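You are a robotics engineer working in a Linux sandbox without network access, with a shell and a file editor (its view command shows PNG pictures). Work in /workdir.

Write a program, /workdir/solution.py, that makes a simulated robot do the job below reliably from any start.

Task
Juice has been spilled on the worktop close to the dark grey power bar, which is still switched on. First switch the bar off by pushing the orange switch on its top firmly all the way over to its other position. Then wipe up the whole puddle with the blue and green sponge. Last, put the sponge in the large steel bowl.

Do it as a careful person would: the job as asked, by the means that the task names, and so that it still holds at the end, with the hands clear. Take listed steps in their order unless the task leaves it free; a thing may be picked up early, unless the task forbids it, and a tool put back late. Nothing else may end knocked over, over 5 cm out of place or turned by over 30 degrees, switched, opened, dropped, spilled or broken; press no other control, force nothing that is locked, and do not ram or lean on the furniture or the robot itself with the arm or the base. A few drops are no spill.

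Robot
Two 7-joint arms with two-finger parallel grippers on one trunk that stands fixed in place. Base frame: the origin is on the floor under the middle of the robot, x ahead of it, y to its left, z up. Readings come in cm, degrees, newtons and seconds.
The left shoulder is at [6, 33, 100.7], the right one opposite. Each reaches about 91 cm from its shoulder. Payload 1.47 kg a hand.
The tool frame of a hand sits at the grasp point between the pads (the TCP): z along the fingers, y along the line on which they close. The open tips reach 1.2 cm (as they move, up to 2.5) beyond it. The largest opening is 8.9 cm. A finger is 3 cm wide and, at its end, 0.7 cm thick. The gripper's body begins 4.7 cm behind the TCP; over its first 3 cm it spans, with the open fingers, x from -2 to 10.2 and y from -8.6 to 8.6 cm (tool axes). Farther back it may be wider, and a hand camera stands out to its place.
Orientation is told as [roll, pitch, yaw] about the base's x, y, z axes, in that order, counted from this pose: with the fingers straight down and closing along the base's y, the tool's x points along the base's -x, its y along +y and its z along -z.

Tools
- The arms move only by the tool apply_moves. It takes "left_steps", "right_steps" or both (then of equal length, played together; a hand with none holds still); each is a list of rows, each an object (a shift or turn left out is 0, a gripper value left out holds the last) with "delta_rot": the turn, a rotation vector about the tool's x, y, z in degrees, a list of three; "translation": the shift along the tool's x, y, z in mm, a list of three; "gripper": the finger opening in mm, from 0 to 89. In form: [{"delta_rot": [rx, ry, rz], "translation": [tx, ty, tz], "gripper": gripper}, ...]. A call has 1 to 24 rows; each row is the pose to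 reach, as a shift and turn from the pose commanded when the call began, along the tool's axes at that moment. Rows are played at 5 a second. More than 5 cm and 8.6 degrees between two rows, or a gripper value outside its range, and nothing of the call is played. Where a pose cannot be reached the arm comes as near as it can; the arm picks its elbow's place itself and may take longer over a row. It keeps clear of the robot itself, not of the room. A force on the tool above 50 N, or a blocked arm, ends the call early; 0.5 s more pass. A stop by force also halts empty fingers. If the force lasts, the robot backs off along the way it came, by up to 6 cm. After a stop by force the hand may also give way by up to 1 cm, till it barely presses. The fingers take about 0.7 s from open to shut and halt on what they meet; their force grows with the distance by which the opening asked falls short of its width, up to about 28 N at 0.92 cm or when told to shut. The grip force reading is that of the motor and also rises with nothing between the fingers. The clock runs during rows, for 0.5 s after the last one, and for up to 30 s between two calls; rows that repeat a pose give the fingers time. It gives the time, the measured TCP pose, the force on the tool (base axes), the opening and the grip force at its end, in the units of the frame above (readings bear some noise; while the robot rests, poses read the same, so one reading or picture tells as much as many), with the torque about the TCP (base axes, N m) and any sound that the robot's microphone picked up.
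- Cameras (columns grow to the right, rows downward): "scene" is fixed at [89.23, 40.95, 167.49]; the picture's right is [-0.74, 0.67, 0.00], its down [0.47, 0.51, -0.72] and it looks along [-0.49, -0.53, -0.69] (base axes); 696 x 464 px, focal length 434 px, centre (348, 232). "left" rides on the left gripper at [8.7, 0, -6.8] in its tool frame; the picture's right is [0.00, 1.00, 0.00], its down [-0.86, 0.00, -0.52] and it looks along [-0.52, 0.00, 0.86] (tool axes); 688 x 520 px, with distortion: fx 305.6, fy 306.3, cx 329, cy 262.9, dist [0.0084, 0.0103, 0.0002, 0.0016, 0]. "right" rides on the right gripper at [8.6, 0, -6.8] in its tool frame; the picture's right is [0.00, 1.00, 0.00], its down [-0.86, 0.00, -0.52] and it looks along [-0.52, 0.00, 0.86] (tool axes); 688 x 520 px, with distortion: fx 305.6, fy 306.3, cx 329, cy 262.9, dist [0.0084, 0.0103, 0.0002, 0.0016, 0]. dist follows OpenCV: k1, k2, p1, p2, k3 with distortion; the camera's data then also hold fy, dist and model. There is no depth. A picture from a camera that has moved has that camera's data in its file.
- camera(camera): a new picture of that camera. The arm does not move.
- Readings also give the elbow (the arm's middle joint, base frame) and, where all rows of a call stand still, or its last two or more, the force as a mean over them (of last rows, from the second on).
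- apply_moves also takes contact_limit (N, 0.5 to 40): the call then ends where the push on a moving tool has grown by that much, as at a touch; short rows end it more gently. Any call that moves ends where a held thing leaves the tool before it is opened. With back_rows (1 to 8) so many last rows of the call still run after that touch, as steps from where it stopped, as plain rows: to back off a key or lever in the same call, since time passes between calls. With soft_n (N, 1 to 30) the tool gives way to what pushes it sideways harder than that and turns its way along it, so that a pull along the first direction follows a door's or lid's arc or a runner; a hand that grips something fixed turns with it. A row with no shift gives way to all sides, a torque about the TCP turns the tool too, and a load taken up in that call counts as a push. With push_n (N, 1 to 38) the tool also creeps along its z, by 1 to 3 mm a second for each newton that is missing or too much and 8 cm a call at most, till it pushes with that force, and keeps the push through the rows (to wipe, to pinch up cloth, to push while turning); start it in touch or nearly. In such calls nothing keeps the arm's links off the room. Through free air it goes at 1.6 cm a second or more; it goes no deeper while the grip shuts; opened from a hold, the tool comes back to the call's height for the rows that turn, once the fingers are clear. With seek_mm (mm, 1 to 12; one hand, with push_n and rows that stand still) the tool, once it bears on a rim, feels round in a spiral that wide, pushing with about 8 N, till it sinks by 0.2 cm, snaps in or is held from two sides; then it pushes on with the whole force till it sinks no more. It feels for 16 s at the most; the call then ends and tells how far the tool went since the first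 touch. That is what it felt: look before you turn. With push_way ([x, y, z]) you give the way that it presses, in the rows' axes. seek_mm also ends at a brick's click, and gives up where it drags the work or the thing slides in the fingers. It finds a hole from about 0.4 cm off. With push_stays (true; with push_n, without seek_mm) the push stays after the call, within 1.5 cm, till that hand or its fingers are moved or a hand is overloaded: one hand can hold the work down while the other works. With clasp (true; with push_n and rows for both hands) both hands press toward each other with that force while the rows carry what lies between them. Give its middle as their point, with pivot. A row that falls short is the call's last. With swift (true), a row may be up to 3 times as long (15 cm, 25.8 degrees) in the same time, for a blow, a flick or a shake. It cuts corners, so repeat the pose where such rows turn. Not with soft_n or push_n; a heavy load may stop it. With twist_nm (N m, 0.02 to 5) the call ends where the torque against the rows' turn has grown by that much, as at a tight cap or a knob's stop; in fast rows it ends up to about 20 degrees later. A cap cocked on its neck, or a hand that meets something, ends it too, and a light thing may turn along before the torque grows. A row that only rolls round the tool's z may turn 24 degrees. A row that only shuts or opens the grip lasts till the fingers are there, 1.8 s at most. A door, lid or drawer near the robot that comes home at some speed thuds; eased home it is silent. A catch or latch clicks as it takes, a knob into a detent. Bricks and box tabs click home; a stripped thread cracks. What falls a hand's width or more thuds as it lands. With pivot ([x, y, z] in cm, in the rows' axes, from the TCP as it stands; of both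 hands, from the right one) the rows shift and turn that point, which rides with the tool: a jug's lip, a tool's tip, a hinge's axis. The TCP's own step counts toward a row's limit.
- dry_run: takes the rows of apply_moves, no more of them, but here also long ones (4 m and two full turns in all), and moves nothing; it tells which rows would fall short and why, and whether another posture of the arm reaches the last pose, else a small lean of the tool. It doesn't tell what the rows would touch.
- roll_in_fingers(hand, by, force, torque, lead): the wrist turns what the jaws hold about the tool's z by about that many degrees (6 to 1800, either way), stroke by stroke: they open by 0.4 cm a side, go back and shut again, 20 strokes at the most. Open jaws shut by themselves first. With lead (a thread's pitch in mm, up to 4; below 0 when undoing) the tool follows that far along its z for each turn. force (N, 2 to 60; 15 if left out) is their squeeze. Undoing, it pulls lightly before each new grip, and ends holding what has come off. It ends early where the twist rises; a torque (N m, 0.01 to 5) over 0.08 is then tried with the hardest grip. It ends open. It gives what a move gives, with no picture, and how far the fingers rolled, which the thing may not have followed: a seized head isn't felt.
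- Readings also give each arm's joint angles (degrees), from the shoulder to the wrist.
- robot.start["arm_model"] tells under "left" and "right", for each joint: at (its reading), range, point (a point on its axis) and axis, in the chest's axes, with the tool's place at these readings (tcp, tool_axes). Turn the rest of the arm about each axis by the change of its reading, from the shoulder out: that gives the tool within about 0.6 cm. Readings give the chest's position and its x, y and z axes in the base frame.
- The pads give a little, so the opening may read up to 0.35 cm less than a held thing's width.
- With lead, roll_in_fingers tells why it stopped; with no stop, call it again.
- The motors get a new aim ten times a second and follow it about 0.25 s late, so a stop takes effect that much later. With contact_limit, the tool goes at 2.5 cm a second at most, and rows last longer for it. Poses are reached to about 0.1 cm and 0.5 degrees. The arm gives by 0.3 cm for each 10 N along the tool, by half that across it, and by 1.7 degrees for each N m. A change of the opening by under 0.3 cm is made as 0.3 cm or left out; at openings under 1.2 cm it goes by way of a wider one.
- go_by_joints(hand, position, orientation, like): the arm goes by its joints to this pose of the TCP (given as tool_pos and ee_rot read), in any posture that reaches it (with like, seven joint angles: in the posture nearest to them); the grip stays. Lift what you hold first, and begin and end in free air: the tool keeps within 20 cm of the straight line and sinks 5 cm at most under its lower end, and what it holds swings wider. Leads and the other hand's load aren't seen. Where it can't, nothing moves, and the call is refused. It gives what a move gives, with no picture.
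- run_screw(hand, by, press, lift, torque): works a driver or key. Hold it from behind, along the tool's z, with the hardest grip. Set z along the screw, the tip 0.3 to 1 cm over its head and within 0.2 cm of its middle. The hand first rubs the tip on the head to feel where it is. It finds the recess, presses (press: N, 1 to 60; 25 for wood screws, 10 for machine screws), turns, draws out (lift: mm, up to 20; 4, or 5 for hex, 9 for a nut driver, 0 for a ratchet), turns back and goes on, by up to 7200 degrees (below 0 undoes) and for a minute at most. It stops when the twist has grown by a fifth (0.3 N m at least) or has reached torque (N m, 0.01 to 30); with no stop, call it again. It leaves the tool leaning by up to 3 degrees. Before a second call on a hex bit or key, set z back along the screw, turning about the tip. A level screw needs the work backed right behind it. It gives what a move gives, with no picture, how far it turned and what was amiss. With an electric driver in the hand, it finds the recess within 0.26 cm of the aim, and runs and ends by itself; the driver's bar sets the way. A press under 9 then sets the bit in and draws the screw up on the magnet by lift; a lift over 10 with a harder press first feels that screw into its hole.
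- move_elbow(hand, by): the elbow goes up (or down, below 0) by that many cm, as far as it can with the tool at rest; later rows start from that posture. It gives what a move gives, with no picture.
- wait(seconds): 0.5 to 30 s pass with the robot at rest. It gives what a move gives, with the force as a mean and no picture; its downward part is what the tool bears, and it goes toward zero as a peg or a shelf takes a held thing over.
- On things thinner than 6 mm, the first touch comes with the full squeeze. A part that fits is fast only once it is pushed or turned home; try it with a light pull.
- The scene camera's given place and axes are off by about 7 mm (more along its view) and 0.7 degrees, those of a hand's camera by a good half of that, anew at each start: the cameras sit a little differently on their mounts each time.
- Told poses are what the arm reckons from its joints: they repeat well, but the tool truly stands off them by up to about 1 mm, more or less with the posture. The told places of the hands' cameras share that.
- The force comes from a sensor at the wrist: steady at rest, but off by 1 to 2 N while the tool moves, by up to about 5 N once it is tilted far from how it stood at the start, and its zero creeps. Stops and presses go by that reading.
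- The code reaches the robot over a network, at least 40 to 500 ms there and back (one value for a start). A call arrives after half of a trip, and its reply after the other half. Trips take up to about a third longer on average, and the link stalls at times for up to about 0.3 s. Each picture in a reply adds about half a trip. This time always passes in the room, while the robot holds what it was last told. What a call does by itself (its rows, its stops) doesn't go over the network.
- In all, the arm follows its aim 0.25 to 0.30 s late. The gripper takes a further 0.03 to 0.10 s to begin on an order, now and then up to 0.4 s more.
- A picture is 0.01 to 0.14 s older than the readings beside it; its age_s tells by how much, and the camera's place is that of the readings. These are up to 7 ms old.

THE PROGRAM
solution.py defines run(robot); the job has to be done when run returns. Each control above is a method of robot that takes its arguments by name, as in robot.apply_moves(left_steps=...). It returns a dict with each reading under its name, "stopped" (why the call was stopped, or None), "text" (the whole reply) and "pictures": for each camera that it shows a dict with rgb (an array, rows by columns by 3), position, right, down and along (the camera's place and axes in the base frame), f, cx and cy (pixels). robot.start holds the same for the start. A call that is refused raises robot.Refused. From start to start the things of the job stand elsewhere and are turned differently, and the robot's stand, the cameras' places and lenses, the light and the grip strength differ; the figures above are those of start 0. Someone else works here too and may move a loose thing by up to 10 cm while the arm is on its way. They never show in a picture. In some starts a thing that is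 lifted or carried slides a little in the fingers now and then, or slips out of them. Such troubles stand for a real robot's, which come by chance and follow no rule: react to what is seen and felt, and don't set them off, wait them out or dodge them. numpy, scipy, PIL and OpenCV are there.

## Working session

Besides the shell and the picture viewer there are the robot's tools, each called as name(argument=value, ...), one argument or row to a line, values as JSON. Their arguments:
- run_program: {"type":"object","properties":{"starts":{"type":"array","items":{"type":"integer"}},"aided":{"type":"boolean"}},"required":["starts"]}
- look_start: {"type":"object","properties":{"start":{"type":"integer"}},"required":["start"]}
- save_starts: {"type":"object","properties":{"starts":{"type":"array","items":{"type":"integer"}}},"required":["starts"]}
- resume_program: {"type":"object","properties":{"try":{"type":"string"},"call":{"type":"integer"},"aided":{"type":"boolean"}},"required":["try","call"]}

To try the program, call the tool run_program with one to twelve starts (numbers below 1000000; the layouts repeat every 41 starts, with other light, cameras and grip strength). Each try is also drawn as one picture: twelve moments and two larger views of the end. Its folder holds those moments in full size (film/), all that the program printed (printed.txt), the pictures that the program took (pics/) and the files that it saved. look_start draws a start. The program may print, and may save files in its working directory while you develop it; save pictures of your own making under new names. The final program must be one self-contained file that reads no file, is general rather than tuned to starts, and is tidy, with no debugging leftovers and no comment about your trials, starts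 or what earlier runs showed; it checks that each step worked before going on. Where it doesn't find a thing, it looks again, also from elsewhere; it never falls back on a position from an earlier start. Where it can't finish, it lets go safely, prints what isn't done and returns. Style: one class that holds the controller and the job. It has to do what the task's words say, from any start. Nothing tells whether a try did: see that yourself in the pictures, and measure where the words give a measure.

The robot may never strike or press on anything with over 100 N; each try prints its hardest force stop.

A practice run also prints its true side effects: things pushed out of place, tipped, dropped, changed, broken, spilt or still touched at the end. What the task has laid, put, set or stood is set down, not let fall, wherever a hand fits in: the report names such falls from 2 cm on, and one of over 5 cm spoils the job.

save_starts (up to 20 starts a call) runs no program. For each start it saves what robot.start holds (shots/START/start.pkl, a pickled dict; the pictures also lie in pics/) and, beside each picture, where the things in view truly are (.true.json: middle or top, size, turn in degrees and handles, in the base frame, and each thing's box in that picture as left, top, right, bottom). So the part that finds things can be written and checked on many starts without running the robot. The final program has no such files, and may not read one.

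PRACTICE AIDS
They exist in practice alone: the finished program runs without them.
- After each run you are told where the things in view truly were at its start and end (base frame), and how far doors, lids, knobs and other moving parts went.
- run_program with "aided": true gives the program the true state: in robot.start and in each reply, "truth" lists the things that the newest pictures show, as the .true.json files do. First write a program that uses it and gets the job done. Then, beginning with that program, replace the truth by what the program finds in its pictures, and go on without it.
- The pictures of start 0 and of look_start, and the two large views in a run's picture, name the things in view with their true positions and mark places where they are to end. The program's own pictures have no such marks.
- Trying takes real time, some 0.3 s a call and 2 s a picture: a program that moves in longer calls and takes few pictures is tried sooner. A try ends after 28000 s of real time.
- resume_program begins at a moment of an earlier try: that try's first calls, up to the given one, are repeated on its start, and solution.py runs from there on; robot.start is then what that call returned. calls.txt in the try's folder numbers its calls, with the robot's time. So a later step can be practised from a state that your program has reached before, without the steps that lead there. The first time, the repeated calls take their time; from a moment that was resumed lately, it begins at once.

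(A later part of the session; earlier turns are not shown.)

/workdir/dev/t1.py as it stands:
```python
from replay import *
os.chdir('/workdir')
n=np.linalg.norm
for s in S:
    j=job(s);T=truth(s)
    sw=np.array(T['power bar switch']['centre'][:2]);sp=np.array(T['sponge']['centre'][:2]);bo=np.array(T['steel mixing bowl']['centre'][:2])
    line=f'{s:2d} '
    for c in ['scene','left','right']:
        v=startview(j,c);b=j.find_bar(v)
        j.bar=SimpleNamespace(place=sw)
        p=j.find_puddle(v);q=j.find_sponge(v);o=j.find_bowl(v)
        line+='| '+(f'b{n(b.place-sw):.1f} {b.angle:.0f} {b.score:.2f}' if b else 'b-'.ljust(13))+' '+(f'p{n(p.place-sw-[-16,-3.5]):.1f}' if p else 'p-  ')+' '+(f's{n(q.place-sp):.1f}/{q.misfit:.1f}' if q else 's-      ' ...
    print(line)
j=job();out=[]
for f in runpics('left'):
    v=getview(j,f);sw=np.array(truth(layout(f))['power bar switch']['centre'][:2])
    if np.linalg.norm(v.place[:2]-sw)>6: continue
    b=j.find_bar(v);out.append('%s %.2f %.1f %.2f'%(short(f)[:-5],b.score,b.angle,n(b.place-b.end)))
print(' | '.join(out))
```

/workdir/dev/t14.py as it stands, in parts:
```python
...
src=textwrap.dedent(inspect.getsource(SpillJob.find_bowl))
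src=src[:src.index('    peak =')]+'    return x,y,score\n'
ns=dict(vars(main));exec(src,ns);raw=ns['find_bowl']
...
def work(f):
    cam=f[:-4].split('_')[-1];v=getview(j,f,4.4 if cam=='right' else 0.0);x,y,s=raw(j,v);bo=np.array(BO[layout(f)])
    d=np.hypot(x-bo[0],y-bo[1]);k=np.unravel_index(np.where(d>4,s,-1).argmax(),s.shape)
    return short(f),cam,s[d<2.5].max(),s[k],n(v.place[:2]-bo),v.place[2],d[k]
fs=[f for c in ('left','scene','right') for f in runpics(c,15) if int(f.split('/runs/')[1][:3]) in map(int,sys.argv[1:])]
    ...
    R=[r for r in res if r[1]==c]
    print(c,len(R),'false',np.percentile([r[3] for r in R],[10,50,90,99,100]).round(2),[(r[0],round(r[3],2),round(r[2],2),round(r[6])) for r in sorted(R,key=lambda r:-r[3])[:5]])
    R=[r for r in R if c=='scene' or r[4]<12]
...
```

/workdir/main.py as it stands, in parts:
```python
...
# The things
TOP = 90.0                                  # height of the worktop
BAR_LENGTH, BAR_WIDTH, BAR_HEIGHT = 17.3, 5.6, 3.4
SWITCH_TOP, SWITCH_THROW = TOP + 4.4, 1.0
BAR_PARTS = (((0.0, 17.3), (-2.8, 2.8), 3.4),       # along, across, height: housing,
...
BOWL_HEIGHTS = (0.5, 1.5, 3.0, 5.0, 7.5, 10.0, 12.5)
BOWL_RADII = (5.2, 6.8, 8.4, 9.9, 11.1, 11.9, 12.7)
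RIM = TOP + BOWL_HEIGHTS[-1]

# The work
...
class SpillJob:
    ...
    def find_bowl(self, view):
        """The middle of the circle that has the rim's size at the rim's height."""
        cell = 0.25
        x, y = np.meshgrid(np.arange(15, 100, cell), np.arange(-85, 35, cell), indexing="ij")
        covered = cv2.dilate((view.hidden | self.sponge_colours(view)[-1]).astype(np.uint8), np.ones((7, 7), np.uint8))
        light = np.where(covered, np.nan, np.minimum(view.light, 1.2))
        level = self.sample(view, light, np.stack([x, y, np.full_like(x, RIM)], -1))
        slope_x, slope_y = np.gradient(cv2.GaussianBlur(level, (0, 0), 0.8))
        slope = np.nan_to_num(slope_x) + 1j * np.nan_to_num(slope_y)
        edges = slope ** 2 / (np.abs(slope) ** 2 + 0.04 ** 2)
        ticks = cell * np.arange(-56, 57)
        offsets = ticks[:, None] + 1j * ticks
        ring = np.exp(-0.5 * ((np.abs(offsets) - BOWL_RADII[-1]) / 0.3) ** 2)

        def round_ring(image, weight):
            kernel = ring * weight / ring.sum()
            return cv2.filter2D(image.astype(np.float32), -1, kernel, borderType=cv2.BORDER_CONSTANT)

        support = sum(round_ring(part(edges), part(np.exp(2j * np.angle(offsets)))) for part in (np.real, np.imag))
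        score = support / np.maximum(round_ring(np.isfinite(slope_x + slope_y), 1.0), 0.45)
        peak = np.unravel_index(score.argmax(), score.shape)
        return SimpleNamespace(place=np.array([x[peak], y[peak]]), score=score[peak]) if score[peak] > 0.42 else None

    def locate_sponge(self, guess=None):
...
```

```bash
cd /workdir && python - <<'E'
s=open('main.py').read()
def rep(a,b):
    global s
    assert s.count(a)==1,a; s=s.replace(a,b)
rep('''TOP = 90.0                                  # height of the worktop
''','''TOP = 90.0                                  # height of the worktop
NEAREST = 32.0                              # the worktop begins farther out than this
''')
rep('''RIM = TOP + BOWL_HEIGHTS[-1]
''','''RIM, RIM_RADIUS = TOP + BOWL_HEIGHTS[-1], 12.35
''')
rep('''(np.abs(offsets) - BOWL_RADII[-1]) / 0.3) ** 2)''','''(np.abs(offsets) - RIM_RADIUS) / 0.25) ** 2)''')
rep('''"""The middle of the circle that has the rim's size at the rim's height."""''',
    '''"""The middle of the circle that has the rim's size at the rim's height, sooner near its last place."""''')
rep('''        peak = np.unravel_index(score.argmax(), score.shape)
        return SimpleNamespace(place=np.array([x[peak], y[peak]]), score=score[peak]) if score[peak] > 0.42 else None
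''','''        score[x < NEAREST] = 0
        if self.bowl is not None:
            score += np.interp(np.hypot(x - self.bowl[0], y - self.bowl[1]), (4, 6, 14, 18), (0.05, 0, 0, -0.1))
        peak = np.unravel_index(score.argmax(), score.shape)
        return SimpleNamespace(place=np.array([x[peak], y[peak]]), score=score[peak]) if score[peak] > 0.46 else None
''')
open('main.py','w').write(s)
E
sed -i "s/src=src\[:src.index('    peak =')\]/src=src[:src.index('    peak =')]/; s/d=np.hypot(x-bo\[0\],y-bo\[1\]);k=np.unravel_index(np.where(d>4/d=np.hypot(x-bo[0],y-bo[1]);k=np.unravel_index(np.where(d>5.5/; s/s\[d<2.5\].max()/s[d<3.2].max()/; s/round(r\[3\],2)/round(float(r[3]),2)/g; s/round(r\[2\],2)/round(float(r[2]),2)/g" dev/t14.py && python dev/t14.py 15 16 22 && python dev/t1.py | head -31 | cut -c1-170
```

```text
left 151 false [0.24 0.29 0.36 0.38 0.39] [('015_48/033_left', 0.39, 0.0, 56), ('015_42/034_left', 0.38, 0.0, 61), ('016_52/032_left', 0.38, 0.0, 59), ('016_55/033_left', 0.38, 0.0, 56), ('022_35/036_left', 0.37, 0.0, 60)]
scene 265 false [0.27 0.32 0.37 0.41 0.43] [('015_48/041_scene', 0.43, 0.66, 25), ('015_48/036_scene', 0.41, 0.65, 25), ('015_48/045_scene', 0.41, 0.66, 25), ('015_48/054_scene', 0.41, 0.64, 25), ('015_48/085_scene', 0.41, 0.62, 25)]
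   true 265 [0.3  0.37 0.48 0.64 0.72 0.74] [('015_43/045_scene', 0.3, 0.31, 161), ('015_42/056_scene', 0.32, 0.3, 155), ('015_43/054_scene', 0.35, 0.3, 161), ('022_38/055_scene', 0.36, 0.33, 172), ('022_38/046_scene', 0.36, 0.33, 172), ('015_42/047_scene', 0.37, 0.3, 155), ('016_52/044_scene', 0.38, 0.37, 175), ('016_52/053_scene', 0.38, 0.37, 175), ('022_33/087_scene', 0.38, 0.32, 183), ('022_39/045_scene', 0.4, 0.26, 176), ('022_39/098_scene', 0.4, 0.24, 176), ('022_39/099_scene', 0.4, 0.26, 176)]
right 222 false [0.   0.19 0.3  0.36 0.46] [('022_31/042_right', 0.46, 0.23, 8), ('015_42/041_right', 0.38, 0.69, 24), ('022_34/042_right', 0.37, 0.83, 24), ('022_39/040_right', 0.36, 0.84, 24), ('016_63/040_right', 0.35, 0.66, 24)]
   true 91 [0.4  0.45 0.54 0.69 0.83 0.88] [('015_46/098_right', 0.4, 0.17, 118), ('022_37/102_right', 0.43, 0.15, 118), ('022_36/103_right', 0.45, 0.19, 118), ('022_40/102_right', 0.47, 0.22, 118), ('022_32/103_right', 0.49, 0.14, 118), ('015_45/102_right', 0.49, 0.18, 118), ('016_62/102_right', 0.5, 0.19, 118), ('016_63/101_right', 0.51, 0.16, 118), ('016_53/098_right', 0.52, 0.17, 118), ('016_56/105_right', 0.54, 0.19, 118), ('015_45/089_right', 0.55, 0.16, 117), ('015_42/102_right', 0.56, 0.18, 118)]
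 0 | b1.3 272 0.77 p1.4 s1.5/0.3 o1.9/0.54| b0.5 271 0.90 p0.1 s0.5/2.2 o-       | b-            p0.4 s0.8/0.5 o1.1/0.67
 1 | b1.9 272 0.73 p2.4 s1.7/0.3 o1.9/0.54| b0.8 270 0.80 p0.4 s-       o-       | b1.1 270 0.46 p1.2 s0.4/0.5 o0.3/0.65
 2 | b1.4 272 0.75 p1.1 s1.2/0.7 o1.1/0.63| b0.1 271 0.91 p0.4 s0.3/0.5 o-       | b0.7 270 0.55 p0.1 s0.8/0.4 o0.9/0.62
 3 | b2.0 276 0.77 p2.4 s1.5/0.2 o0.7/0.65| b0.5 270 0.80 p0.4 s0.5/0.5 o9.8/0.47| b-            p0.8 s0.1/1.0 o0.7/0.69
 4 | b1.1 272 0.73 p1.4 s0.8/0.4 o1.0/0.68| b0.3 271 0.91 p0.5 s0.2/0.3 o-       | b-            p0.7 s1.3/0.7 o0.8/0.68
 5 | b1.5 274 0.80 p1.3 s1.5/0.7 o1.3/0.65| b0.3 272 0.89 p0.6 s0.5/0.1 o-       | b-            p1.5 s0.9/0.7 o0.9/0.71
 6 | b1.2 272 0.84 p1.6 s1.7/0.9 o2.3/0.66| b0.2 269 0.91 p0.7 s0.5/0.8 o-       | b-            p0.4 s0.2/1.1 o0.8/0.76
 7 | b0.9 271 0.75 p0.9 s0.8/0.7 o0.8/0.70| b0.9 270 0.89 p0.6 s1.0/0.5 o-       | b0.8 270 0.62 p1.1 s0.2/0.2 o0.2/0.67
 8 | b0.5 272 0.84 p0.6 s0.5/0.5 o0.6/0.73| b1.4 270 0.93 p0.7 s1.1/1.1 o-       | b-            p0.4 s0.8/0.5 o1.3/0.61
 9 | b0.5 272 0.81 p0.8 s0.5/0.3 o0.4/0.75| b0.4 270 0.91 p0.5 s0.1/1.0 o0.2/0.64| b-            p0.7 s0.6/0.3 o0.5/0.60
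10 | b0.5 274 0.79 p0.3 s0.6/0.3 o0.5/0.64| b0.4 270 0.89 p0.6 s0.2/0.3 o-       | b-            p0.8 s0.5/0.9 o1.0/0.63
11 | b1.0 272 0.73 p1.2 s0.7/0.1 o0.6/0.71| b0.5 272 0.83 p0.2 s0.5/0.3 o0.7/0.46| b-            p1.1 s0.5/0.3 o1.1/0.63
12 | b0.9 271 0.84 p1.4 s0.7/0.6 o0.5/0.72| b0.3 270 0.91 p0.3 s0.1/0.7 o-       | b1.3 271 0.54 p0.8 s1.2/0.9 o0.8/0.67
13 | b0.5 275 0.72 p1.0 s0.6/0.2 o1.2/0.65| b0.3 271 0.78 p0.6 s0.4/0.4 o-       | b0.2 270 0.64 p0.6 s0.3/0.7 o0.5/0.63
14 | b0.5 271 0.82 p0.9 s0.7/0.6 o0.8/0.70| b1.0 270 0.86 p0.7 s1.1/0.4 o-       | b0.5 271 0.77 p0.6 s0.1/0.2 o0.3/0.65
15 | b0.8 271 0.71 p1.2 s1.0/0.4 o1.3/0.64| b0.6 270 0.92 p0.3 s0.6/0.3 o-       | b-            p0.6 s0.1/0.6 o0.3/0.67
16 | b0.3 271 0.90 p0.0 s0.4/0.4 o0.4/0.65| b0.5 271 0.91 p0.1 s0.5/0.5 o0.3/0.56| b-            p0.8 s0.9/0.1 o1.0/0.70
17 | b2.7 271 0.83 p2.9 s2.8/0.6 o2.8/0.68| b1.0 142 0.54 p3.7 s-       o-       | b0.9 270 0.60 p1.0 s0.2/0.2 o0.2/0.64
18 | b1.3 272 0.85 p1.0 s1.7/0.1 o1.7/0.74| b0.3 271 0.77 p0.7 s0.6/0.4 o-       | b-            p0.9 s0.4/0.6 o0.4/0.68
19 | b0.4 273 0.76 p0.7 s0.8/0.3 o1.1/0.66| b0.5 270 0.92 p0.2 s0.2/0.6 o-       | b0.7 271 0.47 p0.4 s0.5/0.5 o0.4/0.63
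21 | b0.5 272 0.77 p0.2 s0.2/0.9 o0.6/0.62| b0.3 270 0.84 p0.4 s-       o-       | b-            p0.7 s0.5/1.1 o0.3/0.64
22 | b1.1 272 0.77 p1.5 s1.4/0.5 o2.1/0.62| b0.4 271 0.88 p0.2 s0.5/0.5 o0.7/0.61| b-            p0.5 s0.8/0.8 o1.2/0.67
23 | b0.6 272 0.89 p1.0 s0.6/1.1 o0.5/0.75| b0.7 270 0.84 p0.3 s4.1/3.7 o-       | b-            p1.1 s0.4/0.5 o0.3/0.63
24 | b1.2 272 0.75 p1.1 s1.1/0.6 o0.9/0.62| b0.6 270 0.78 p0.7 s1.1/0.6 o-       | b-            p0.3 s0.3/0.4 o1.0/0.57
25 | b1.5 271 0.81 p1.9 s1.2/0.5 o1.2/0.71| b0.5 270 0.90 p0.7 s0.3/0.5 o0.5/0.56| b-            p0.1 s0.4/0.9 o0.4/0.62
26 | b0.8 272 0.73 p1.1 s0.8/0.6 o0.9/0.64| b0.1 270 0.89 p0.5 s0.4/0.8 o-       | b-            p0.5 s0.6/0.8 o1.2/0.65
27 | b0.7 272 0.84 p0.7 s1.0/0.4 o1.8/0.57| b0.6 272 0.83 p0.4 s0.4/0.7 o0.5/0.53| b0.6 272 0.89 p0.7 s0.2/1.0 o0.6/0.66
28 | b0.7 271 0.85 p0.1 s0.8/0.7 o0.9/0.71| b0.5 270 0.88 p0.5 s0.2/0.3 o-       | b-            p0.5 s0.2/0.8 o0.1/0.66
29 | b2.3 272 0.82 p2.0 s2.4/0.4 o1.6/0.69| b1.0 270 0.82 p0.5 s0.5/0.2 o-       | b-            p1.0 s0.3/0.7 o0.3/0.73
30 | b2.1 271 0.71 p2.6 s2.2/0.4 o2.1/0.64| b0.7 270 0.90 p0.3 s0.5/0.4 o-       | b-            p0.9 s1.0/0.6 o1.1/0.63Traceback (most recent call last):
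  File "/workdir/dev/t1.py", line 16, in <module>
    v=getview(j,f);sw=np.array(truth(layout(f))['power bar switch']['centre'][:2])
                               ~~~~~^^^^^^^^^^^
  File "/workdir/dev/cs.py", line 7, in truth
    for t in json.load(open(f'shots/{s}/pics/000_{c}.true.json'))['things']: T[t['name']]=t
                       ~~~~^^^^^^^^^^^^^^^^^^^^^^^^^^^^^^^^^^^^^
FileNotFoundError: [Errno 2] No such file or directory: 'shots/31/pics/000_scene.true.json'
```

```bash
cd /workdir && awk 'length>120 {print FILENAME": "FNR": "length}' main.py; python -c "import main" && cp main.py solution.py && cp main.py dev/main_v4.py && diff dev/main_v3.py solution.py
```

```text
22a23
> NEAREST = 32.0                              # the worktop begins farther out than this
33c34
< RIM = TOP + BOWL_HEIGHTS[-1]
---
> RIM, RIM_RADIUS = TOP + BOWL_HEIGHTS[-1], 12.35
371c372
<         orange = (view.red > 0.33) & (view.blue < -0.3) & (view.light > 0.6)
---
>         orange = (view.red > 0.33) & (view.blue < -0.12) & (view.light > 0.6)
437c438
<         """The middle of the circle that has the rim's size at the rim's height."""
---
>         """The middle of the circle that has the rim's size at the rim's height, sooner near its last place."""
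448c449
<         ring = np.exp(-0.5 * ((np.abs(offsets) - BOWL_RADII[-1]) / 0.3) ** 2)
---
>         ring = np.exp(-0.5 * ((np.abs(offsets) - RIM_RADIUS) / 0.25) ** 2)
455a457,459
>         score[x < NEAREST] = 0
>         if self.bowl is not None:
>             score += np.interp(np.hypot(x - self.bowl[0], y - self.bowl[1]), (4, 6, 14, 18), (0.05, 0, 0, -0.1))
457c461
<         return SimpleNamespace(place=np.array([x[peak], y[peak]]), score=score[peak]) if score[peak] > 0.42 else None
---
>         return SimpleNamespace(place=np.array([x[peak], y[peak]]), score=score[peak]) if score[peak] > 0.46 else None
```

run_program(
  starts=[82,83,84,85,86,87,88,89,90,91,92,93],
)

```text
start 82: the program ran to its end; ended at 155 s after 87 calls; force stops 0; side effects: none; picture: runs/023_start82/film.png
truly, at the start (base frame, cm): power bar switch middle [65.3, 20.3, 93.9], slid to 1.0 (shut 0.0, open 1.0); sponge middle [61.2, -11.0, 91.6]; steel mixing bowl middle [49.1, -35.7, 96.2], turned 100.0 degrees; cells drawer middle [53.5, 54.3, 97.5], slid to 0.0 (shut 0.0, open 10.0); boards drawer middle [53.5, 46.0, 97.5], slid to 0.0 (shut 0.0, open 10.0); parts chest middle [53.0, 46.0, 95.6], turned 90.0 degrees; cards drawer middle [53.5, 37.7, 97.5], slid to 0.0 (shut 0.0, open 10.0)
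truly, at the end (base frame, cm): sponge middle [49.3, -35.3, 92.0]; steel mixing bowl middle [49.1, -35.7, 96.2], turned 100.0 degrees; cards drawer middle [53.5, 37.7, 97.5], slid to 0.0 (shut 0.0, open 10.0); boards drawer middle [53.5, 46.0, 97.5], slid to 0.0 (shut 0.0, open 10.0); parts chest middle [53.0, 46.0, 95.6], turned 90.0 degrees; cells drawer middle [53.5, 54.3, 97.5], slid to 0.0 (shut 0.0, open 10.0); headers drawer middle [53.5, 37.7, 92.0], slid to 0.0 (shut 0.0, open 10.0); system master stick middle [62.6, 28.7, 90.4], turned 102.0 degrees; small monitor middle [70.7, -51.6, 95.0], turned 93.0 degrees; monitor stand middle [70.1, -52.3, 93.4], turned 93.0 degrees; black wide plug middle [69.3, 14.0, 91.2], turned 90.0 degrees; card writer middle [78.5, 30.0, 91.0], turned 90.0 degrees; pin header middle [79.2, -40.7, 90.3], turned 96.0 degrees; socket header middle [79.4, -41.8, 90.3], turned 96.0 degrees; fume fan middle [74.0, 63.0, 95.3], turned 65.0 degrees; cell charger middle [80.0, 39.5, 91.1], turned 90.0 degrees
truly, parts that move: power bar switch slides from 0 (shut) to 10 (open) mm: 10 at the start, -0 to 10 on the way, -0 at the end; cells drawer slides from 0 (shut) to 100 (open) mm: 0 at the start, 0 to 0 on the way, 0 at the end; boards drawer slides from 0 (shut) to 100 (open) mm: 0 at the start, 0 to 0 on the way, 0 at the end; cards drawer slides from 0 (shut) to 100 (open) mm: 0 at the start, 0 to 0 on the way, 0 at the end; headers drawer slides from 0 (shut) to 100 (open) mm: 0 at the start, 0 to 0 on the way, 0 at the end; write button slides from 0 (shut) to 1 (open) mm: -0 at the start, -0 to -0 on the way, -0 at the end; heat sinks drawer slides from 0 (shut) to 100 (open) mm: 0 at the start, 0 to 0 on the way, 0 at the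 end; back charger bay spring slides from 0 (shut) to 2 (open) mm: -0 at the start, -0 to -0 on the way, -0 at the end
The job is done.

start 83: the program ran to its end; ended at 143 s after 88 calls; force stops 0; side effects: none; picture: runs/023_start83/film.png
truly, at the start (base frame, cm): power bar switch middle [65.3, 15.3, 93.9], slid to 1.0 (shut 0.0, open 1.0); sponge middle [64.2, -7.8, 91.6]; steel mixing bowl middle [51.0, -30.2, 96.2], turned 6.0 degrees; cards drawer middle [53.5, 32.7, 97.5], slid to 0.0 (shut 0.0, open 10.0); boards drawer middle [53.5, 41.0, 97.5], slid to 0.0 (shut 0.0, open 10.0); headers drawer middle [53.5, 32.7, 92.0], slid to 0.0 (shut 0.0, open 10.0); parts chest middle [53.0, 41.0, 95.6], turned 90.0 degrees; heat sinks drawer middle [53.5, 41.0, 92.0], slid to 0.0 (shut 0.0, open 10.0); system master stick middle [62.6, 23.7, 90.4], turned 102.0 degrees
truly, at the end (base frame, cm): power bar switch middle [65.3, 14.3, 93.9], slid to 0.0 (shut 0.0, open 1.0); sponge middle [51.7, -30.2, 92.1]; steel mixing bowl middle [51.0, -30.2, 96.2], turned 6.0 degrees; boards drawer middle [53.5, 41.0, 97.5], slid to 0.0 (shut 0.0, open 10.0); cards drawer middle [53.5, 32.7, 97.5], slid to 0.0 (shut 0.0, open 10.0); parts chest middle [53.0, 41.0, 95.6], turned 90.0 degrees; cells drawer middle [53.5, 49.3, 97.5], slid to 0.0 (shut 0.0, open 10.0); heat sinks drawer middle [53.5, 41.0, 92.0], slid to 0.0 (shut 0.0, open 10.0); headers drawer middle [53.5, 32.7, 92.0], slid to 0.0 (shut 0.0, open 10.0); system master stick middle [62.6, 23.7, 90.4], turned 102.0 degrees; small monitor middle [70.7, -56.6, 95.0], turned 93.0 degrees; fume fan middle [74.0, 58.0, 95.3], turned 65.0 degrees; cell charger middle [80.0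, 34.5, 91.1], turned 90.0 degrees
truly, parts that move: power bar switch slides from 0 (shut) to 10 (open) mm: 10 at the start, -0 to 10 on the way, 0 at the end; cards drawer slides from 0 (shut) to 100 (open) mm: 0 at the start, 0 to 0 on the way, 0 at the end; boards drawer slides from 0 (shut) to 100 (open) mm: 0 at the start, 0 to 0 on the way, 0 at the end; headers drawer slides from 0 (shut) to 100 (open) mm: 0 at the start, 0 to 0 on the way, 0 at the end; heat sinks drawer slides from 0 (shut) to 100 (open) mm: 0 at the start, 0 to 0 on the way, 0 at the end; cells drawer slides from 0 (shut) to 100 (open) mm: 0 at the start, 0 to 0 on the way, 0 at the end; write button slides from 0 (shut) to 1 (open) mm: -0 at the start, -0 to -0 on the way, -0 at the end; back charger bay spring slides from 0 (shut) to 2 (open) mm: -0 at the start, -0 to -0 on the way, -0 at the end
The job is done.

start 84: the program ran to its end; ended at 130 s after 87 calls; force stops 0; side effects: none; picture: runs/023_start84/film.png
truly, at the start (base frame, cm): power bar switch middle [60.3, 10.3, 93.9], slid to 1.0 (shut 0.0, open 1.0); sponge middle [48.4, -21.5, 91.6]; steel mixing bowl middle [43.5, -51.3, 96.2], turned 97.0 degrees; cards drawer middle [48.5, 27.7, 97.5], slid to 0.0 (shut 0.0, open 10.0); headers drawer middle [48.5, 27.7, 92.0], slid to 0.0 (shut 0.0, open 10.0); boards drawer middle [48.5, 36.0, 97.5], slid to 0.0 (shut 0.0, open 10.0); parts chest middle [48.0, 36.0, 95.6], turned 90.0 degrees; system master stick middle [57.6, 18.7, 90.4], turned 102.0 degrees; heat sinks drawer middle [48.5, 36.0, 92.0], slid to 0.0 (shut 0.0, open 10.0); cells drawer middle [48.5, 44.3, 97.5], slid to 0.0 (shut 0.0, open 10.0); black wide plug middle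 [64.3, 4.0, 91.2], turned 90.0 degrees
truly, at the end (base frame, cm): power bar switch middle [60.3, 9.3, 93.9], slid to 0.0 (shut 0.0, open 1.0); sponge middle [44.0, -51.3, 92.0]; steel mixing bowl middle [43.5, -51.3, 96.2], turned 97.0 degrees; boards drawer middle [48.5, 36.0, 97.5], slid to 0.0 (shut 0.0, open 10.0); cells drawer middle [48.5, 44.3, 97.5], slid to 0.0 (shut 0.0, open 10.0); parts chest middle [48.0, 36.0, 95.6], turned 90.0 degrees; cards drawer middle [48.5, 27.7, 97.5], slid to 0.0 (shut 0.0, open 10.0); heat sinks drawer middle [48.5, 36.0, 92.0], slid to 0.0 (shut 0.0, open 10.0); sticks drawer middle [48.5, 44.3, 92.0], slid to 0.0 (shut 0.0, open 10.0); headers drawer middle [48.5, 27.7, 92.0], slid to 0.0 (shut 0.0, open 10.0); fan rotor middle [68.4, 53.3, 96.0], turned to -0.0 degrees (shut -10000000.0, open 10000000.0); system master stick middle [57.6, 18.7, 90.4], turned 102.0 degrees; fume fan middle [69.0, 53.0, 95.3], turned 65.0 degrees; small monitor middle [65.7, -61.6, 95.0], turned 93.0 degrees; monitor stand middle [65.1, -62.3, 93.4], turned 93.0 degrees; cell charger middle [75.0, 29.5, 91.1], turned 90.0 degrees
truly, parts that move: power bar switch slides from 0 (shut) to 10 (open) mm: 10 at the start, -0 to 10 on the way, 0 at the end; cards drawer slides from 0 (shut) to 100 (open) mm: 0 at the start, 0 to 0 on the way, 0 at the end; headers drawer slides from 0 (shut) to 100 (open) mm: 0 at the start, 0 to 0 on the way, 0 at the end; boards drawer slides from 0 (shut) to 100 (open) mm: 0 at the start, 0 to 0 on the way, 0 at the end; heat sinks drawer slides from 0 (shut) to 100 (open) mm: 0 at the start, 0 to 0 on the way, 0 at the end; cells drawer slides from 0 (shut) to 100 (open) mm: 0 at the start, 0 to 0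 on the way, 0 at the end; sticks drawer slides from 0 (shut) to 100 (open) mm: 0 at the start, 0 to 0 on the way, 0 at the end; write button slides from 0 (shut) to 1 (open) mm: -0 at the start, -0 to -0 on the way, -0 at the end
The job is done.

start 85: the program ran to its end; ended at 155 s after 98 calls; force stops 0; side effects: none; picture: runs/023_start85/film.png
truly, at the start (base frame, cm): power bar switch middle [60.3, 10.3, 93.9], slid to 1.0 (shut 0.0, open 1.0); sponge middle [53.7, 0.1, 91.6]; steel mixing bowl middle [47.6, -30.4, 96.2], turned 16.0 degrees; cards drawer middle [48.5, 27.7, 97.5], slid to 0.0 (shut 0.0, open 10.0); memory card middle [51.7, 26.1, 96.1], turned 85.0 degrees; memory card middle [51.7, 29.3, 96.1], turned 89.0 degrees; boards drawer middle [48.5, 36.0, 97.5], slid to 0.0 (shut 0.0, open 10.0); parts chest middle [48.0, 36.0, 95.6], turned 90.0 degrees; headers drawer middle [48.5, 27.7, 92.0], slid to 0.0 (shut 0.0, open 10.0); red controller board middle [50.1, 34.4, 96.2], turned 93.0 degrees
truly, at the end (base frame, cm): power bar switch middle [60.3, 9.3, 93.9], slid to 0.0 (shut 0.0, open 1.0); sponge middle [48.0, -30.8, 92.0]; steel mixing bowl middle [47.6, -30.4, 96.2], turned 16.0 degrees; boards drawer middle [48.5, 36.0, 97.5], slid to 0.0 (shut 0.0, open 10.0); parts chest middle [48.0, 36.0, 95.6], turned 90.0 degrees; black controller board middle [50.1, 37.6, 96.2], turned 88.0 degrees; red controller board middle [50.1, 34.4, 96.2], turned 93.0 degrees; cards drawer middle [48.5, 27.7, 97.5], slid to 0.0 (shut 0.0, open 10.0); memory card middle [51.7, 29.3, 96.1], turned 89.0 degrees; heat sinks drawer middle [48.5, 36.0, 92.0], slid to 0.0 (shut 0.0, open 10.0); memory card middle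 [51.7, 26.1, 96.1], turned 85.0 degrees; heat sink middle [51.9, 37.6, 90.9], turned 99.0 degrees; heat sink middle [51.9, 34.4, 90.9], turned 90.0 degrees; headers drawer middle [48.5, 27.7, 92.0], slid to 0.0 (shut 0.0, open 10.0); system master stick middle [57.6, 18.7, 90.4], turned 102.0 degrees; small monitor middle [65.7, -61.6, 95.0], turned 93.0 degrees
truly, parts that move: power bar switch slides from 0 (shut) to 10 (open) mm: 10 at the start, -0 to 10 on the way, 0 at the end; cards drawer slides from 0 (shut) to 100 (open) mm: 0 at the start, 0 to 0 on the way, 0 at the end; boards drawer slides from 0 (shut) to 100 (open) mm: 0 at the start, 0 to 0 on the way, 0 at the end; headers drawer slides from 0 (shut) to 100 (open) mm: 0 at the start, 0 to 0 on the way, 0 at the end; write button slides from 0 (shut) to 1 (open) mm: -0 at the start, -0 to -0 on the way, -0 at the end; back charger bay spring slides from 0 (shut) to 2 (open) mm: -0 at the start, -0 to -0 on the way, -0 at the end; front charger bay spring slides from 0 (shut) to 2 (open) mm: -0 at the start, -0 to -0 on the way, -0 at the end; heat sinks drawer slides from 0 (shut) to 100 (open) mm: 0 at the start, 0 to 0 on the way, 0 at the end
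The job is done.

start 86: the program ran to its end; ended at 140 s after 86 calls; force stops 0; side effects: none; picture: runs/023_start86/film.png
truly, at the start (base frame, cm): power bar switch middle [60.3, 15.3, 93.9], slid to 1.0 (shut 0.0, open 1.0); sponge middle [49.3, 0.5, 91.6]; steel mixing bowl middle [48.6, -27.7, 96.2], turned -80.0 degrees; white wide plug middle [64.3, 3.0, 91.2], turned 90.0 degrees; cards drawer middle [48.5, 32.7, 97.5], slid to 0.0 (shut 0.0, open 10.0); black wide plug middle [64.3, 9.0, 91.2], turned 90.0 degrees
truly, at the end (base frame, cm): power bar switch middle [60.3, 14.3, 93.9], slid to 0.0 (shut 0.0, open 1.0); sponge middle [48.9, -28.4, 92.1]; steel mixing bowl middle [48.6, -27.7, 96.2], turned -80.0 degrees; cards drawer middle [48.5, 32.7, 97.5], slid to 0.0 (shut 0.0, open 10.0); parts chest middle [48.0, 41.0, 95.6], turned 90.0 degrees; memory card middle [51.7, 34.3, 96.1], turned 89.0 degrees; memory card middle [51.7, 31.1, 96.1], turned 85.0 degrees; headers drawer middle [48.5, 32.7, 92.0], slid to 0.0 (shut 0.0, open 10.0); system master stick middle [57.6, 23.7, 90.4], turned 102.0 degrees; small monitor middle [65.7, -56.6, 95.0], turned 93.0 degrees; monitor stand middle [65.1, -57.3, 93.4], turned 93.0 degrees; pin header middle [74.2, -43.3, 90.3], turned 96.0 degrees; socket header middle [74.4, -46.8, 90.3], turned 96.0 degrees; labelled zip bag middle [75.6, -44.5, 90.3]; video adapter middle [74.1, -55.6, 90.7], turned 142.0 degrees; clear pot middle [74.3, -55.9, 91.1], turned 90.0 degrees
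truly, parts that move: power bar switch slides from 0 (shut) to 10 (open) mm: 10 at the start, -0 to 10 on the way, 0 at the end; cards drawer slides from 0 (shut) to 100 (open) mm: 0 at the start, 0 to 0 on the way, 0 at the end; headers drawer slides from 0 (shut) to 100 (open) mm: 0 at the start, 0 to 0 on the way, 0 at the end; write button slides from 0 (shut) to 1 (open) mm: -0 at the start, -0 to -0 on the way, -0 at the end; boards drawer slides from 0 (shut) to 100 (open) mm: 0 at the start, 0 to 0 on the way, 0 at the end; back charger bay spring slides from 0 (shut) to 2 (open) mm: -0 at the start, -0 to -0 on the way, -0 at the end; front charger bay spring slides from 0 (shut) to 2 (open) mm: -0 at the start, -0 to -0 on the way, -0 at the end; heat sinks drawer slides from 0 (shut) to 100 (open) mm: 0 at the start, 0 to 0 on the way, 0 at the end
The job is done.

start 87: the program ran to its end; ended at 146 s after 86 calls; force stops 0; side effects: none; picture: runs/023_start87/film.png
truly, at the start (base frame, cm): power bar switch middle [60.3, 15.3, 93.9], slid to 1.0 (shut 0.0, open 1.0); sponge middle [51.9, -3.2, 91.6]; steel mixing bowl middle [47.1, -30.3, 96.2], turned 92.0 degrees; cards drawer middle [48.5, 32.7, 97.5], slid to 0.0 (shut 0.0, open 10.0); memory card middle [51.7, 34.3, 96.1], turned 89.0 degrees; headers drawer middle [48.5, 32.7, 92.0], slid to 0.0 (shut 0.0, open 10.0); boards drawer middle [48.5, 41.0, 97.5], slid to 0.0 (shut 0.0, open 10.0); parts chest middle [48.0, 41.0, 95.6], turned 90.0 degrees; system master stick middle [57.6, 23.8, 90.4], turned 102.0 degrees; heat sinks drawer middle [48.5, 41.0, 92.0], slid to 0.0 (shut 0.0, open 10.0); cells drawer middle [48.5, 49.3, 97.5], slid to 0.0 (shut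 0.0, open 10.0); black wide plug middle [64.3, 9.0, 91.2], turned 90.0 degrees; rechargeable cell middle [52.7, 49.3, 96.7], turned 90.0 degrees; white wide plug middle [64.3, 3.0, 91.2], turned 90.0 degrees
truly, at the end (base frame, cm): power bar switch middle [60.3, 14.3, 93.9], slid to 0.01 (shut 0.0, open 1.0); sponge middle [47.6, -30.1, 92.0]; steel mixing bowl middle [47.1, -30.3, 96.2], turned 92.0 degrees; boards drawer middle [48.5, 41.0, 97.5], slid to 0.0 (shut 0.0, open 10.0); cards drawer middle [48.5, 32.7, 97.5], slid to 0.0 (shut 0.0, open 10.0); parts chest middle [48.0, 41.0, 95.6], turned 90.0 degrees; cells drawer middle [48.5, 49.3, 97.5], slid to 0.0 (shut 0.0, open 10.0); memory card middle [51.7, 34.3, 96.1], turned 89.0 degrees; rechargeable cell middle [52.7, 49.3, 96.7], turned 90.0 degrees; heat sinks drawer middle [48.5, 41.0, 92.0], slid to 0.0 (shut 0.0, open 10.0); headers drawer middle [48.5, 32.7, 92.0], slid to 0.0 (shut 0.0, open 10.0); sticks drawer middle [48.5, 49.3, 92.0], slid to 0.0 (shut 0.0, open 10.0); system master stick middle [57.6, 23.8, 90.4], turned 102.0 degrees; monitor stand middle [65.1, -57.2, 93.4], turned 93.0 degrees; fume fan middle [69.0, 58.0, 95.3], turned 65.0 degrees; cell charger middle [75.0, 34.5, 91.1], turned 90.0 degrees
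truly, parts that move: power bar switch slides from 0 (shut) to 10 (open) mm: 10 at the start, -0 to 10 on the way, 0.1 at the end; cards drawer slides from 0 (shut) to 100 (open) mm: 0 at the start, 0 to 0 on the way, 0 at the end; headers drawer slides from 0 (shut) to 100 (open) mm: 0 at the start, 0 to 0 on the way, 0 at the end; boards drawer slides from 0 (shut) to 100 (open) mm: 0 at the start, 0 to 0 on the way, 0 at the end; heat sinks drawer slides from 0 (shut) to 100 (open) mm: 0 at the start, 0 to 0 on the way, 0 at the end; cells drawer slides from 0 (shut) to 100 (open) mm: 0 at the start, 0 to 0 on the way, 0 at the end; write button slides from 0 (shut) to 1 (open) mm: -0 at the start, -0 to -0 on the way, -0 at the end; back charger bay spring slides from 0 (shut) to 2 (open) mm: -0 at the start, -0 to -0 on the way, -0 at the end
The job is done.

start 88: the program ran to its end; ended at 157 s after 86 calls; force stops 0; side effects: none; picture: runs/023_start88/film.png
truly, at the start (base frame, cm): power bar switch middle [70.3, 15.3, 93.9], slid to 1.0 (shut 0.0, open 1.0); sponge middle [52.6, -4.3, 91.6]; steel mixing bowl middle [53.7, -36.0, 96.2], turned 175.0 degrees; parts chest middle [58.0, 41.0, 95.6], turned 90.0 degrees
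truly, at the end (base frame, cm): power bar switch middle [70.3, 14.3, 93.9], slid to -0.0 (shut 0.0, open 1.0); sponge middle [53.4, -35.4, 92.0]; steel mixing bowl middle [53.7, -36.0, 96.2], turned 175.0 degrees; parts chest middle [58.0, 41.0, 95.6], turned 90.0 degrees; system master stick middle [67.6, 23.7, 90.4], turned 102.0 degrees; small monitor middle [75.7, -56.6, 95.0], turned 93.0 degrees; monitor stand middle [75.1, -57.3, 93.4], turned 93.0 degrees
truly, parts that move: power bar switch slides from 0 (shut) to 10 (open) mm: 10 at the start, -0 to 10 on the way, -0 at the end; cards drawer slides from 0 (shut) to 100 (open) mm: 0 at the start, 0 to 0 on the way, 0 at the end; headers drawer slides from 0 (shut) to 100 (open) mm: 0 at the start, 0 to 0 on the way, 0 at the end; boards drawer slides from 0 (shut) to 100 (open) mm: 0 at the start, 0 to 0 on the way, 0 at the end; write button slides from 0 (shut) to 1 (open) mm: -0 at the start, -0 to -0 on the way, -0 at the end; heat sinks drawer slides from 0 (shut) to 100 (open) mm: 0 at the start, 0 to 0 on the way, 0 at the end; back charger bay spring slides from 0 (shut) to 2 (open) mm: -0 at the start, -0 to -0 on the way, -0 at the end; front charger bay spring slides from 0 (shut) to 2 (open) mm: -0 at the start, -0 to -0 on the way, -0 at the end
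The job is done.

start 89: the program ran to its end; ended at 147 s after 86 calls; force stops 0; side effects: none; picture: runs/023_start89/film.png
truly, at the start (base frame, cm): power bar switch middle [65.3, 15.3, 93.9], slid to 1.0 (shut 0.0, open 1.0); sponge middle [43.7, -4.6, 91.6]; steel mixing bowl middle [58.0, -24.0, 96.2], turned 90.0 degrees; cards drawer middle [53.5, 32.7, 97.5], slid to 0.0 (shut 0.0, open 10.0)
truly, at the end (base frame, cm): power bar switch middle [65.3, 14.3, 93.9], slid to 0.0 (shut 0.0, open 1.0); sponge middle [58.3, -24.7, 92.0]; steel mixing bowl middle [58.0, -24.0, 96.2], turned 90.0 degrees; cards drawer middle [53.5, 32.7, 97.5], slid to 0.0 (shut 0.0, open 10.0); parts chest middle [53.0, 41.0, 95.6], turned 90.0 degrees; memory card middle [56.7, 34.3, 96.1], turned 89.0 degrees; memory card middle [56.7, 31.1, 96.1], turned 85.0 degrees; headers drawer middle [53.5, 32.7, 92.0], slid to 0.0 (shut 0.0, open 10.0); pin header middle [55.3, 30.3, 90.8], turned 87.0 degrees; system master stick middle [62.6, 23.7, 90.4], turned 102.0 degrees; small monitor middle [70.7, -56.6, 95.0], turned 93.0 degrees; monitor stand middle [70.1, -57.3, 93.4], turned 93.0 degrees; pin header middle [79.2, -43.3, 90.3], turned 96.0 degrees; socket header middle [79.4, -46.8, 90.3], turned 96.0 degrees
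truly, parts that move: power bar switch slides from 0 (shut) to 10 (open) mm: 10 at the start, 0 to 10 on the way, 0 at the end; cards drawer slides from 0 (shut) to 100 (open) mm: 0 at the start, 0 to 0 on the way, 0 at the end; headers drawer slides from 0 (shut) to 100 (open) mm: 0 at the start, 0 to 0 on the way, 0 at the end; write button slides from 0 (shut) to 1 (open) mm: -0 at the start, -0 to -0 on the way, -0 at the end; boards drawer slides from 0 (shut) to 100 (open) mm: 0 at the start, 0 to 0 on the way, 0 at the end; back charger bay spring slides from 0 (shut) to 2 (open) mm: -0 at the start, -0 to -0 on the way, -0 at the end; front charger bay spring slides from 0 (shut) to 2 (open) mm: -0 at the start, -0 to -0 on the way, -0 at the end; heat sinks drawer slides from 0 (shut) to 100 (open) mm: 0 at the start, 0 to 0 on the way, 0 at the end
The job is done.

start 90: the program ran to its end; ended at 138 s after 85 calls; force stops 0; side effects: none; picture: runs/023_start90/film.png
truly, at the start (base frame, cm): power bar switch middle [65.3, 15.3, 93.9], slid to 1.0 (shut 0.0, open 1.0); sponge middle [50.5, -2.2, 91.6]; steel mixing bowl middle [58.0, -24.0, 96.2], turned 90.0 degrees; cards drawer middle [53.5, 32.7, 97.5], slid to 0.0 (shut 0.0, open 10.0); memory card middle [56.7, 31.1, 96.1], turned 85.0 degrees; memory card middle [56.7, 34.3, 96.1], turned 89.0 degrees; boards drawer middle [53.5, 41.0, 97.5], slid to 0.0 (shut 0.0, open 10.0); headers drawer middle [53.5, 32.7, 92.0], slid to 0.0 (shut 0.0, open 10.0); parts chest middle [53.0, 41.0, 95.6], turned 90.0 degrees; red controller board middle [55.1, 39.4, 96.2], turned 93.0 degrees; socket header middle [55.3, 31.9, 90.8], turned 89.0 degrees; black controller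 board middle [55.1, 42.6, 96.2], turned 88.0 degrees
truly, at the end (base frame, cm): power bar switch middle [65.3, 14.3, 93.9], slid to -0.0 (shut 0.0, open 1.0); sponge middle [58.6, -24.1, 92.1]; steel mixing bowl middle [58.0, -24.0, 96.2], turned 90.0 degrees; boards drawer middle [53.5, 41.0, 97.5], slid to 0.0 (shut 0.0, open 10.0); cards drawer middle [53.5, 32.7, 97.5], slid to 0.0 (shut 0.0, open 10.0); parts chest middle [53.0, 41.0, 95.6], turned 90.0 degrees; red controller board middle [55.1, 39.4, 96.2], turned 93.0 degrees; black controller board middle [55.1, 42.6, 96.2], turned 88.0 degrees; cells drawer middle [53.5, 49.3, 97.5], slid to 0.0 (shut 0.0, open 10.0); memory card middle [56.7, 34.3, 96.1], turned 89.0 degrees; rechargeable cell middle [55.8, 49.3, 96.7], turned 90.0 degrees; memory card middle [56.7, 31.1, 96.1], turned 85.0 degrees; rechargeable cell middle [57.7, 49.3, 96.7], turned 90.0 degrees; heat sinks drawer middle [53.5, 41.0, 92.0], slid to 0.0 (shut 0.0, open 10.0); headers drawer middle [53.5, 32.7, 92.0], slid to 0.0 (shut 0.0, open 10.0); sticks drawer middle [53.5, 49.3, 92.0], slid to 0.0 (shut 0.0, open 10.0)
truly, parts that move: power bar switch slides from 0 (shut) to 10 (open) mm: 10 at the start, -0 to 10 on the way, -0 at the end; cards drawer slides from 0 (shut) to 100 (open) mm: 0 at the start, 0 to 0 on the way, 0 at the end; boards drawer slides from 0 (shut) to 100 (open) mm: 0 at the start, 0 to 0 on the way, 0 at the end; headers drawer slides from 0 (shut) to 100 (open) mm: 0 at the start, 0 to 0 on the way, 0 at the end; write button slides from 0 (shut) to 1 (open) mm: -0 at the start, -0 to -0 on the way, -0 at the end; back charger bay spring slides from 0 (shut) to 2 (open) mm: -0 at the start, -0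 to -0 on the way, -0 at the end; front charger bay spring slides from 0 (shut) to 2 (open) mm: -0 at the start, -0 to -0 on the way, -0 at the end; heat sinks drawer slides from 0 (shut) to 100 (open) mm: 0 at the start, 0 to 0 on the way, 0 at the end
The job is done.

start 91: the program ran to its end; ended at 183 s after 99 calls; force stops 0; side effects: none; picture: runs/023_start91/film.png
truly, at the start (base frame, cm): power bar switch middle [70.3, 15.3, 93.9], slid to 1.0 (shut 0.0, open 1.0); sponge middle [70.7, -5.8, 91.6]; steel mixing bowl middle [63.0, -24.0, 96.2], turned 90.0 degrees; cards drawer middle [58.5, 32.7, 97.5], slid to 0.0 (shut 0.0, open 10.0); headers drawer middle [58.5, 32.7, 92.0], slid to 0.0 (shut 0.0, open 10.0); boards drawer middle [58.5, 41.0, 97.5], slid to 0.0 (shut 0.0, open 10.0); parts chest middle [58.0, 41.0, 95.6], turned 90.0 degrees; heat sinks drawer middle [58.5, 41.0, 92.0], slid to 0.0 (shut 0.0, open 10.0)
truly, at the end (base frame, cm): power bar switch middle [70.3, 14.3, 93.9], slid to -0.0 (shut 0.0, open 1.0); sponge middle [63.3, -23.6, 92.0]; steel mixing bowl middle [63.0, -24.0, 96.2], turned 90.0 degrees; boards drawer middle [58.5, 41.0, 97.5], slid to 0.0 (shut 0.0, open 10.0); parts chest middle [58.0, 41.0, 95.6], turned 90.0 degrees; cards drawer middle [58.5, 32.7, 97.5], slid to 0.0 (shut 0.0, open 10.0); cells drawer middle [58.5, 49.3, 97.5], slid to 0.0 (shut 0.0, open 10.0); heat sinks drawer middle [58.5, 41.0, 92.0], slid to 0.0 (shut 0.0, open 10.0); rechargeable cell middle [62.7, 49.3, 96.7], turned 90.0 degrees; headers drawer middle [58.5, 32.7, 92.0], slid to 0.0 (shut 0.0, open 10.0); sticks drawer middle [58.5, 49.3, 92.0], slid to 0.0 (shut 0.0, open 10.0); system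 master stick middle [67.6, 23.8, 90.4], turned 102.0 degrees; small monitor middle [75.7, -56.6, 95.0], turned 93.0 degrees; fan rotor middle [78.4, 58.3, 96.0], turned to -0.0 degrees (shut -10000000.0, open 10000000.0); monitor stand middle [75.1, -57.2, 93.4], turned 93.0 degrees
truly, parts that move: power bar switch slides from 0 (shut) to 10 (open) mm: 10 at the start, -0 to 10 on the way, -0 at the end; cards drawer slides from 0 (shut) to 100 (open) mm: 0 at the start, 0 to 0 on the way, 0 at the end; headers drawer slides from 0 (shut) to 100 (open) mm: 0 at the start, 0 to 0 on the way, 0 at the end; boards drawer slides from 0 (shut) to 100 (open) mm: 0 at the start, 0 to 0 on the way, 0 at the end; heat sinks drawer slides from 0 (shut) to 100 (open) mm: 0 at the start, 0 to 0 on the way, 0 at the end; cells drawer slides from 0 (shut) to 100 (open) mm: 0 at the start, 0 to 0 on the way, 0 at the end; write button slides from 0 (shut) to 1 (open) mm: -0 at the start, -0 to -0 on the way, -0 at the end; back charger bay spring slides from 0 (shut) to 2 (open) mm: -0 at the start, -0 to -0 on the way, -0 at the end
The job is done.

start 92: the program ran to its end; ended at 138 s after 86 calls; force stops 0; side effects: none; picture: runs/023_start92/film.png
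truly, at the start (base frame, cm): power bar switch middle [65.3, 15.3, 93.9], slid to 1.0 (shut 0.0, open 1.0); sponge middle [48.9, -7.9, 91.6]; steel mixing bowl middle [54.7, -30.6, 96.2], turned 174.0 degrees; cards drawer middle [53.5, 32.7, 97.5], slid to 0.0 (shut 0.0, open 10.0); headers drawer middle [53.5, 32.7, 92.0], slid to 0.0 (shut 0.0, open 10.0); boards drawer middle [53.5, 41.0, 97.5], slid to 0.0 (shut 0.0, open 10.0); parts chest middle [53.0, 41.0, 95.6], turned 90.0 degrees; system master stick middle [62.6, 23.7, 90.4], turned 102.0 degrees; heat sinks drawer middle [53.5, 41.0, 92.0], slid to 0.0 (shut 0.0, open 10.0); black wide plug middle [69.3, 9.0, 91.2], turned 90.0 degrees
truly, at the end (base frame, cm): power bar switch middle [65.3, 14.3, 93.9], slid to 0.0 (shut 0.0, open 1.0); sponge middle [54.7, -30.5, 92.0]; steel mixing bowl middle [54.7, -30.6, 96.2], turned 174.0 degrees; boards drawer middle [53.5, 41.0, 97.5], slid to 0.0 (shut 0.0, open 10.0); cards drawer middle [53.5, 32.7, 97.5], slid to 0.0 (shut 0.0, open 10.0); parts chest middle [53.0, 41.0, 95.6], turned 90.0 degrees; cells drawer middle [53.5, 49.3, 97.5], slid to 0.0 (shut 0.0, open 10.0); heat sinks drawer middle [53.5, 41.0, 92.0], slid to 0.0 (shut 0.0, open 10.0); headers drawer middle [53.5, 32.7, 92.0], slid to 0.0 (shut 0.0, open 10.0); sticks drawer middle [53.5, 49.3, 92.0], slid to 0.0 (shut 0.0, open 10.0); system master stick middle [62.6, 23.7, 90.4], turned 102.0 degrees; small monitor middle [70.7, -56.6, 95.0], turned 93.0 degrees; fan rotor middle [73.4, 58.3, 96.0], turned to -0.0 degrees (shut -10000000.0, open 10000000.0); fume fan middle [74.0, 58.0, 95.3], turned 65.0 degrees; cell charger middle [80.0, 34.5, 91.1], turned 90.0 degrees
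truly, parts that move: power bar switch slides from 0 (shut) to 10 (open) mm: 10 at the start, -0 to 10 on the way, 0 at the end; cards drawer slides from 0 (shut) to 100 (open) mm: 0 at the start, 0 to 0 on the way, 0 at the end; headers drawer slides from 0 (shut) to 100 (open) mm: 0 at the start, 0 to 0 on the way, 0 at the end; boards drawer slides from 0 (shut) to 100 (open) mm: 0 at the start, 0 to 0 on the way, 0 at the end; heat sinks drawer slides from 0 (shut) to 100 (open) mm: 0 at the start, 0 to 0 on the way, 0 at the end; cells drawer slides from 0 (shut) to 100 (open) mm: 0 at the start, 0 to 0 on the way, 0 at the end; sticks drawer slides from 0 (shut) to 100 (open) mm: 0 at the start, 0 to 0 on the way, 0 at the end; write button slides from 0 (shut) to 1 (open) mm: -0 at the start, -0 to -0 on the way, -0 at the end
The job is done.

start 93: the program ran to its end; ended at 153 s after 87 calls; force stops 0; side effects: none; picture: runs/023_start93/film.png
truly, at the start (base frame, cm): power bar switch middle [65.3, 15.3, 93.9], slid to 1.0 (shut 0.0, open 1.0); sponge middle [54.7, 2.1, 91.6]; steel mixing bowl middle [50.5, -28.3, 96.2], turned 11.0 degrees
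truly, at the end (base frame, cm): power bar switch middle [65.3, 14.3, 93.9], slid to 0.01 (shut 0.0, open 1.0); sponge middle [50.9, -28.9, 92.1]; steel mixing bowl middle [50.5, -28.3, 96.2], turned 11.0 degrees; boards drawer middle [53.5, 41.0, 97.5], slid to 0.0 (shut 0.0, open 10.0); cards drawer middle [53.5, 32.7, 97.5], slid to 0.0 (shut 0.0, open 10.0); parts chest middle [53.0, 41.0, 95.6], turned 90.0 degrees; headers drawer middle [53.5, 32.7, 92.0], slid to 0.0 (shut 0.0, open 10.0); system master stick middle [62.6, 23.7, 90.4], turned 102.0 degrees; small monitor middle [70.7, -56.6, 95.0], turned 93.0 degrees; monitor stand middle [70.1, -57.3, 93.4], turned 93.0 degrees; pin header middle [79.2, -43.3, 90.3], turned 96.0 degrees; socket header middle [79.4, -46.8, 90.3], turned 96.0 degrees
truly, parts that move: power bar switch slides from 0 (shut) to 10 (open) mm: 10 at the start, -0 to 10 on the way, 0.1 at the end; cards drawer slides from 0 (shut) to 100 (open) mm: 0 at the start, 0 to 0 on the way, 0 at the end; headers drawer slides from 0 (shut) to 100 (open) mm: 0 at the start, 0 to 0 on the way, 0 at the end; boards drawer slides from 0 (shut) to 100 (open) mm: 0 at the start, 0 to 0 on the way, 0 at the end; write button slides from 0 (shut) to 1 (open) mm: -0 at the start, -0 to -0 on the way, -0 at the end; heat sinks drawer slides from 0 (shut) to 100 (open) mm: 0 at the start, 0 to 0 on the way, 0 at the end; back charger bay spring slides from 0 (shut) to 2 (open) mm: -0 at the start, -0 to -0 on the way, -0 at the end; front charger bay spring slides from 0 (shut) to 2 (open) mm: -0 at the start, -0 to -0 on the way, -0 at the end
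The job is done.
```

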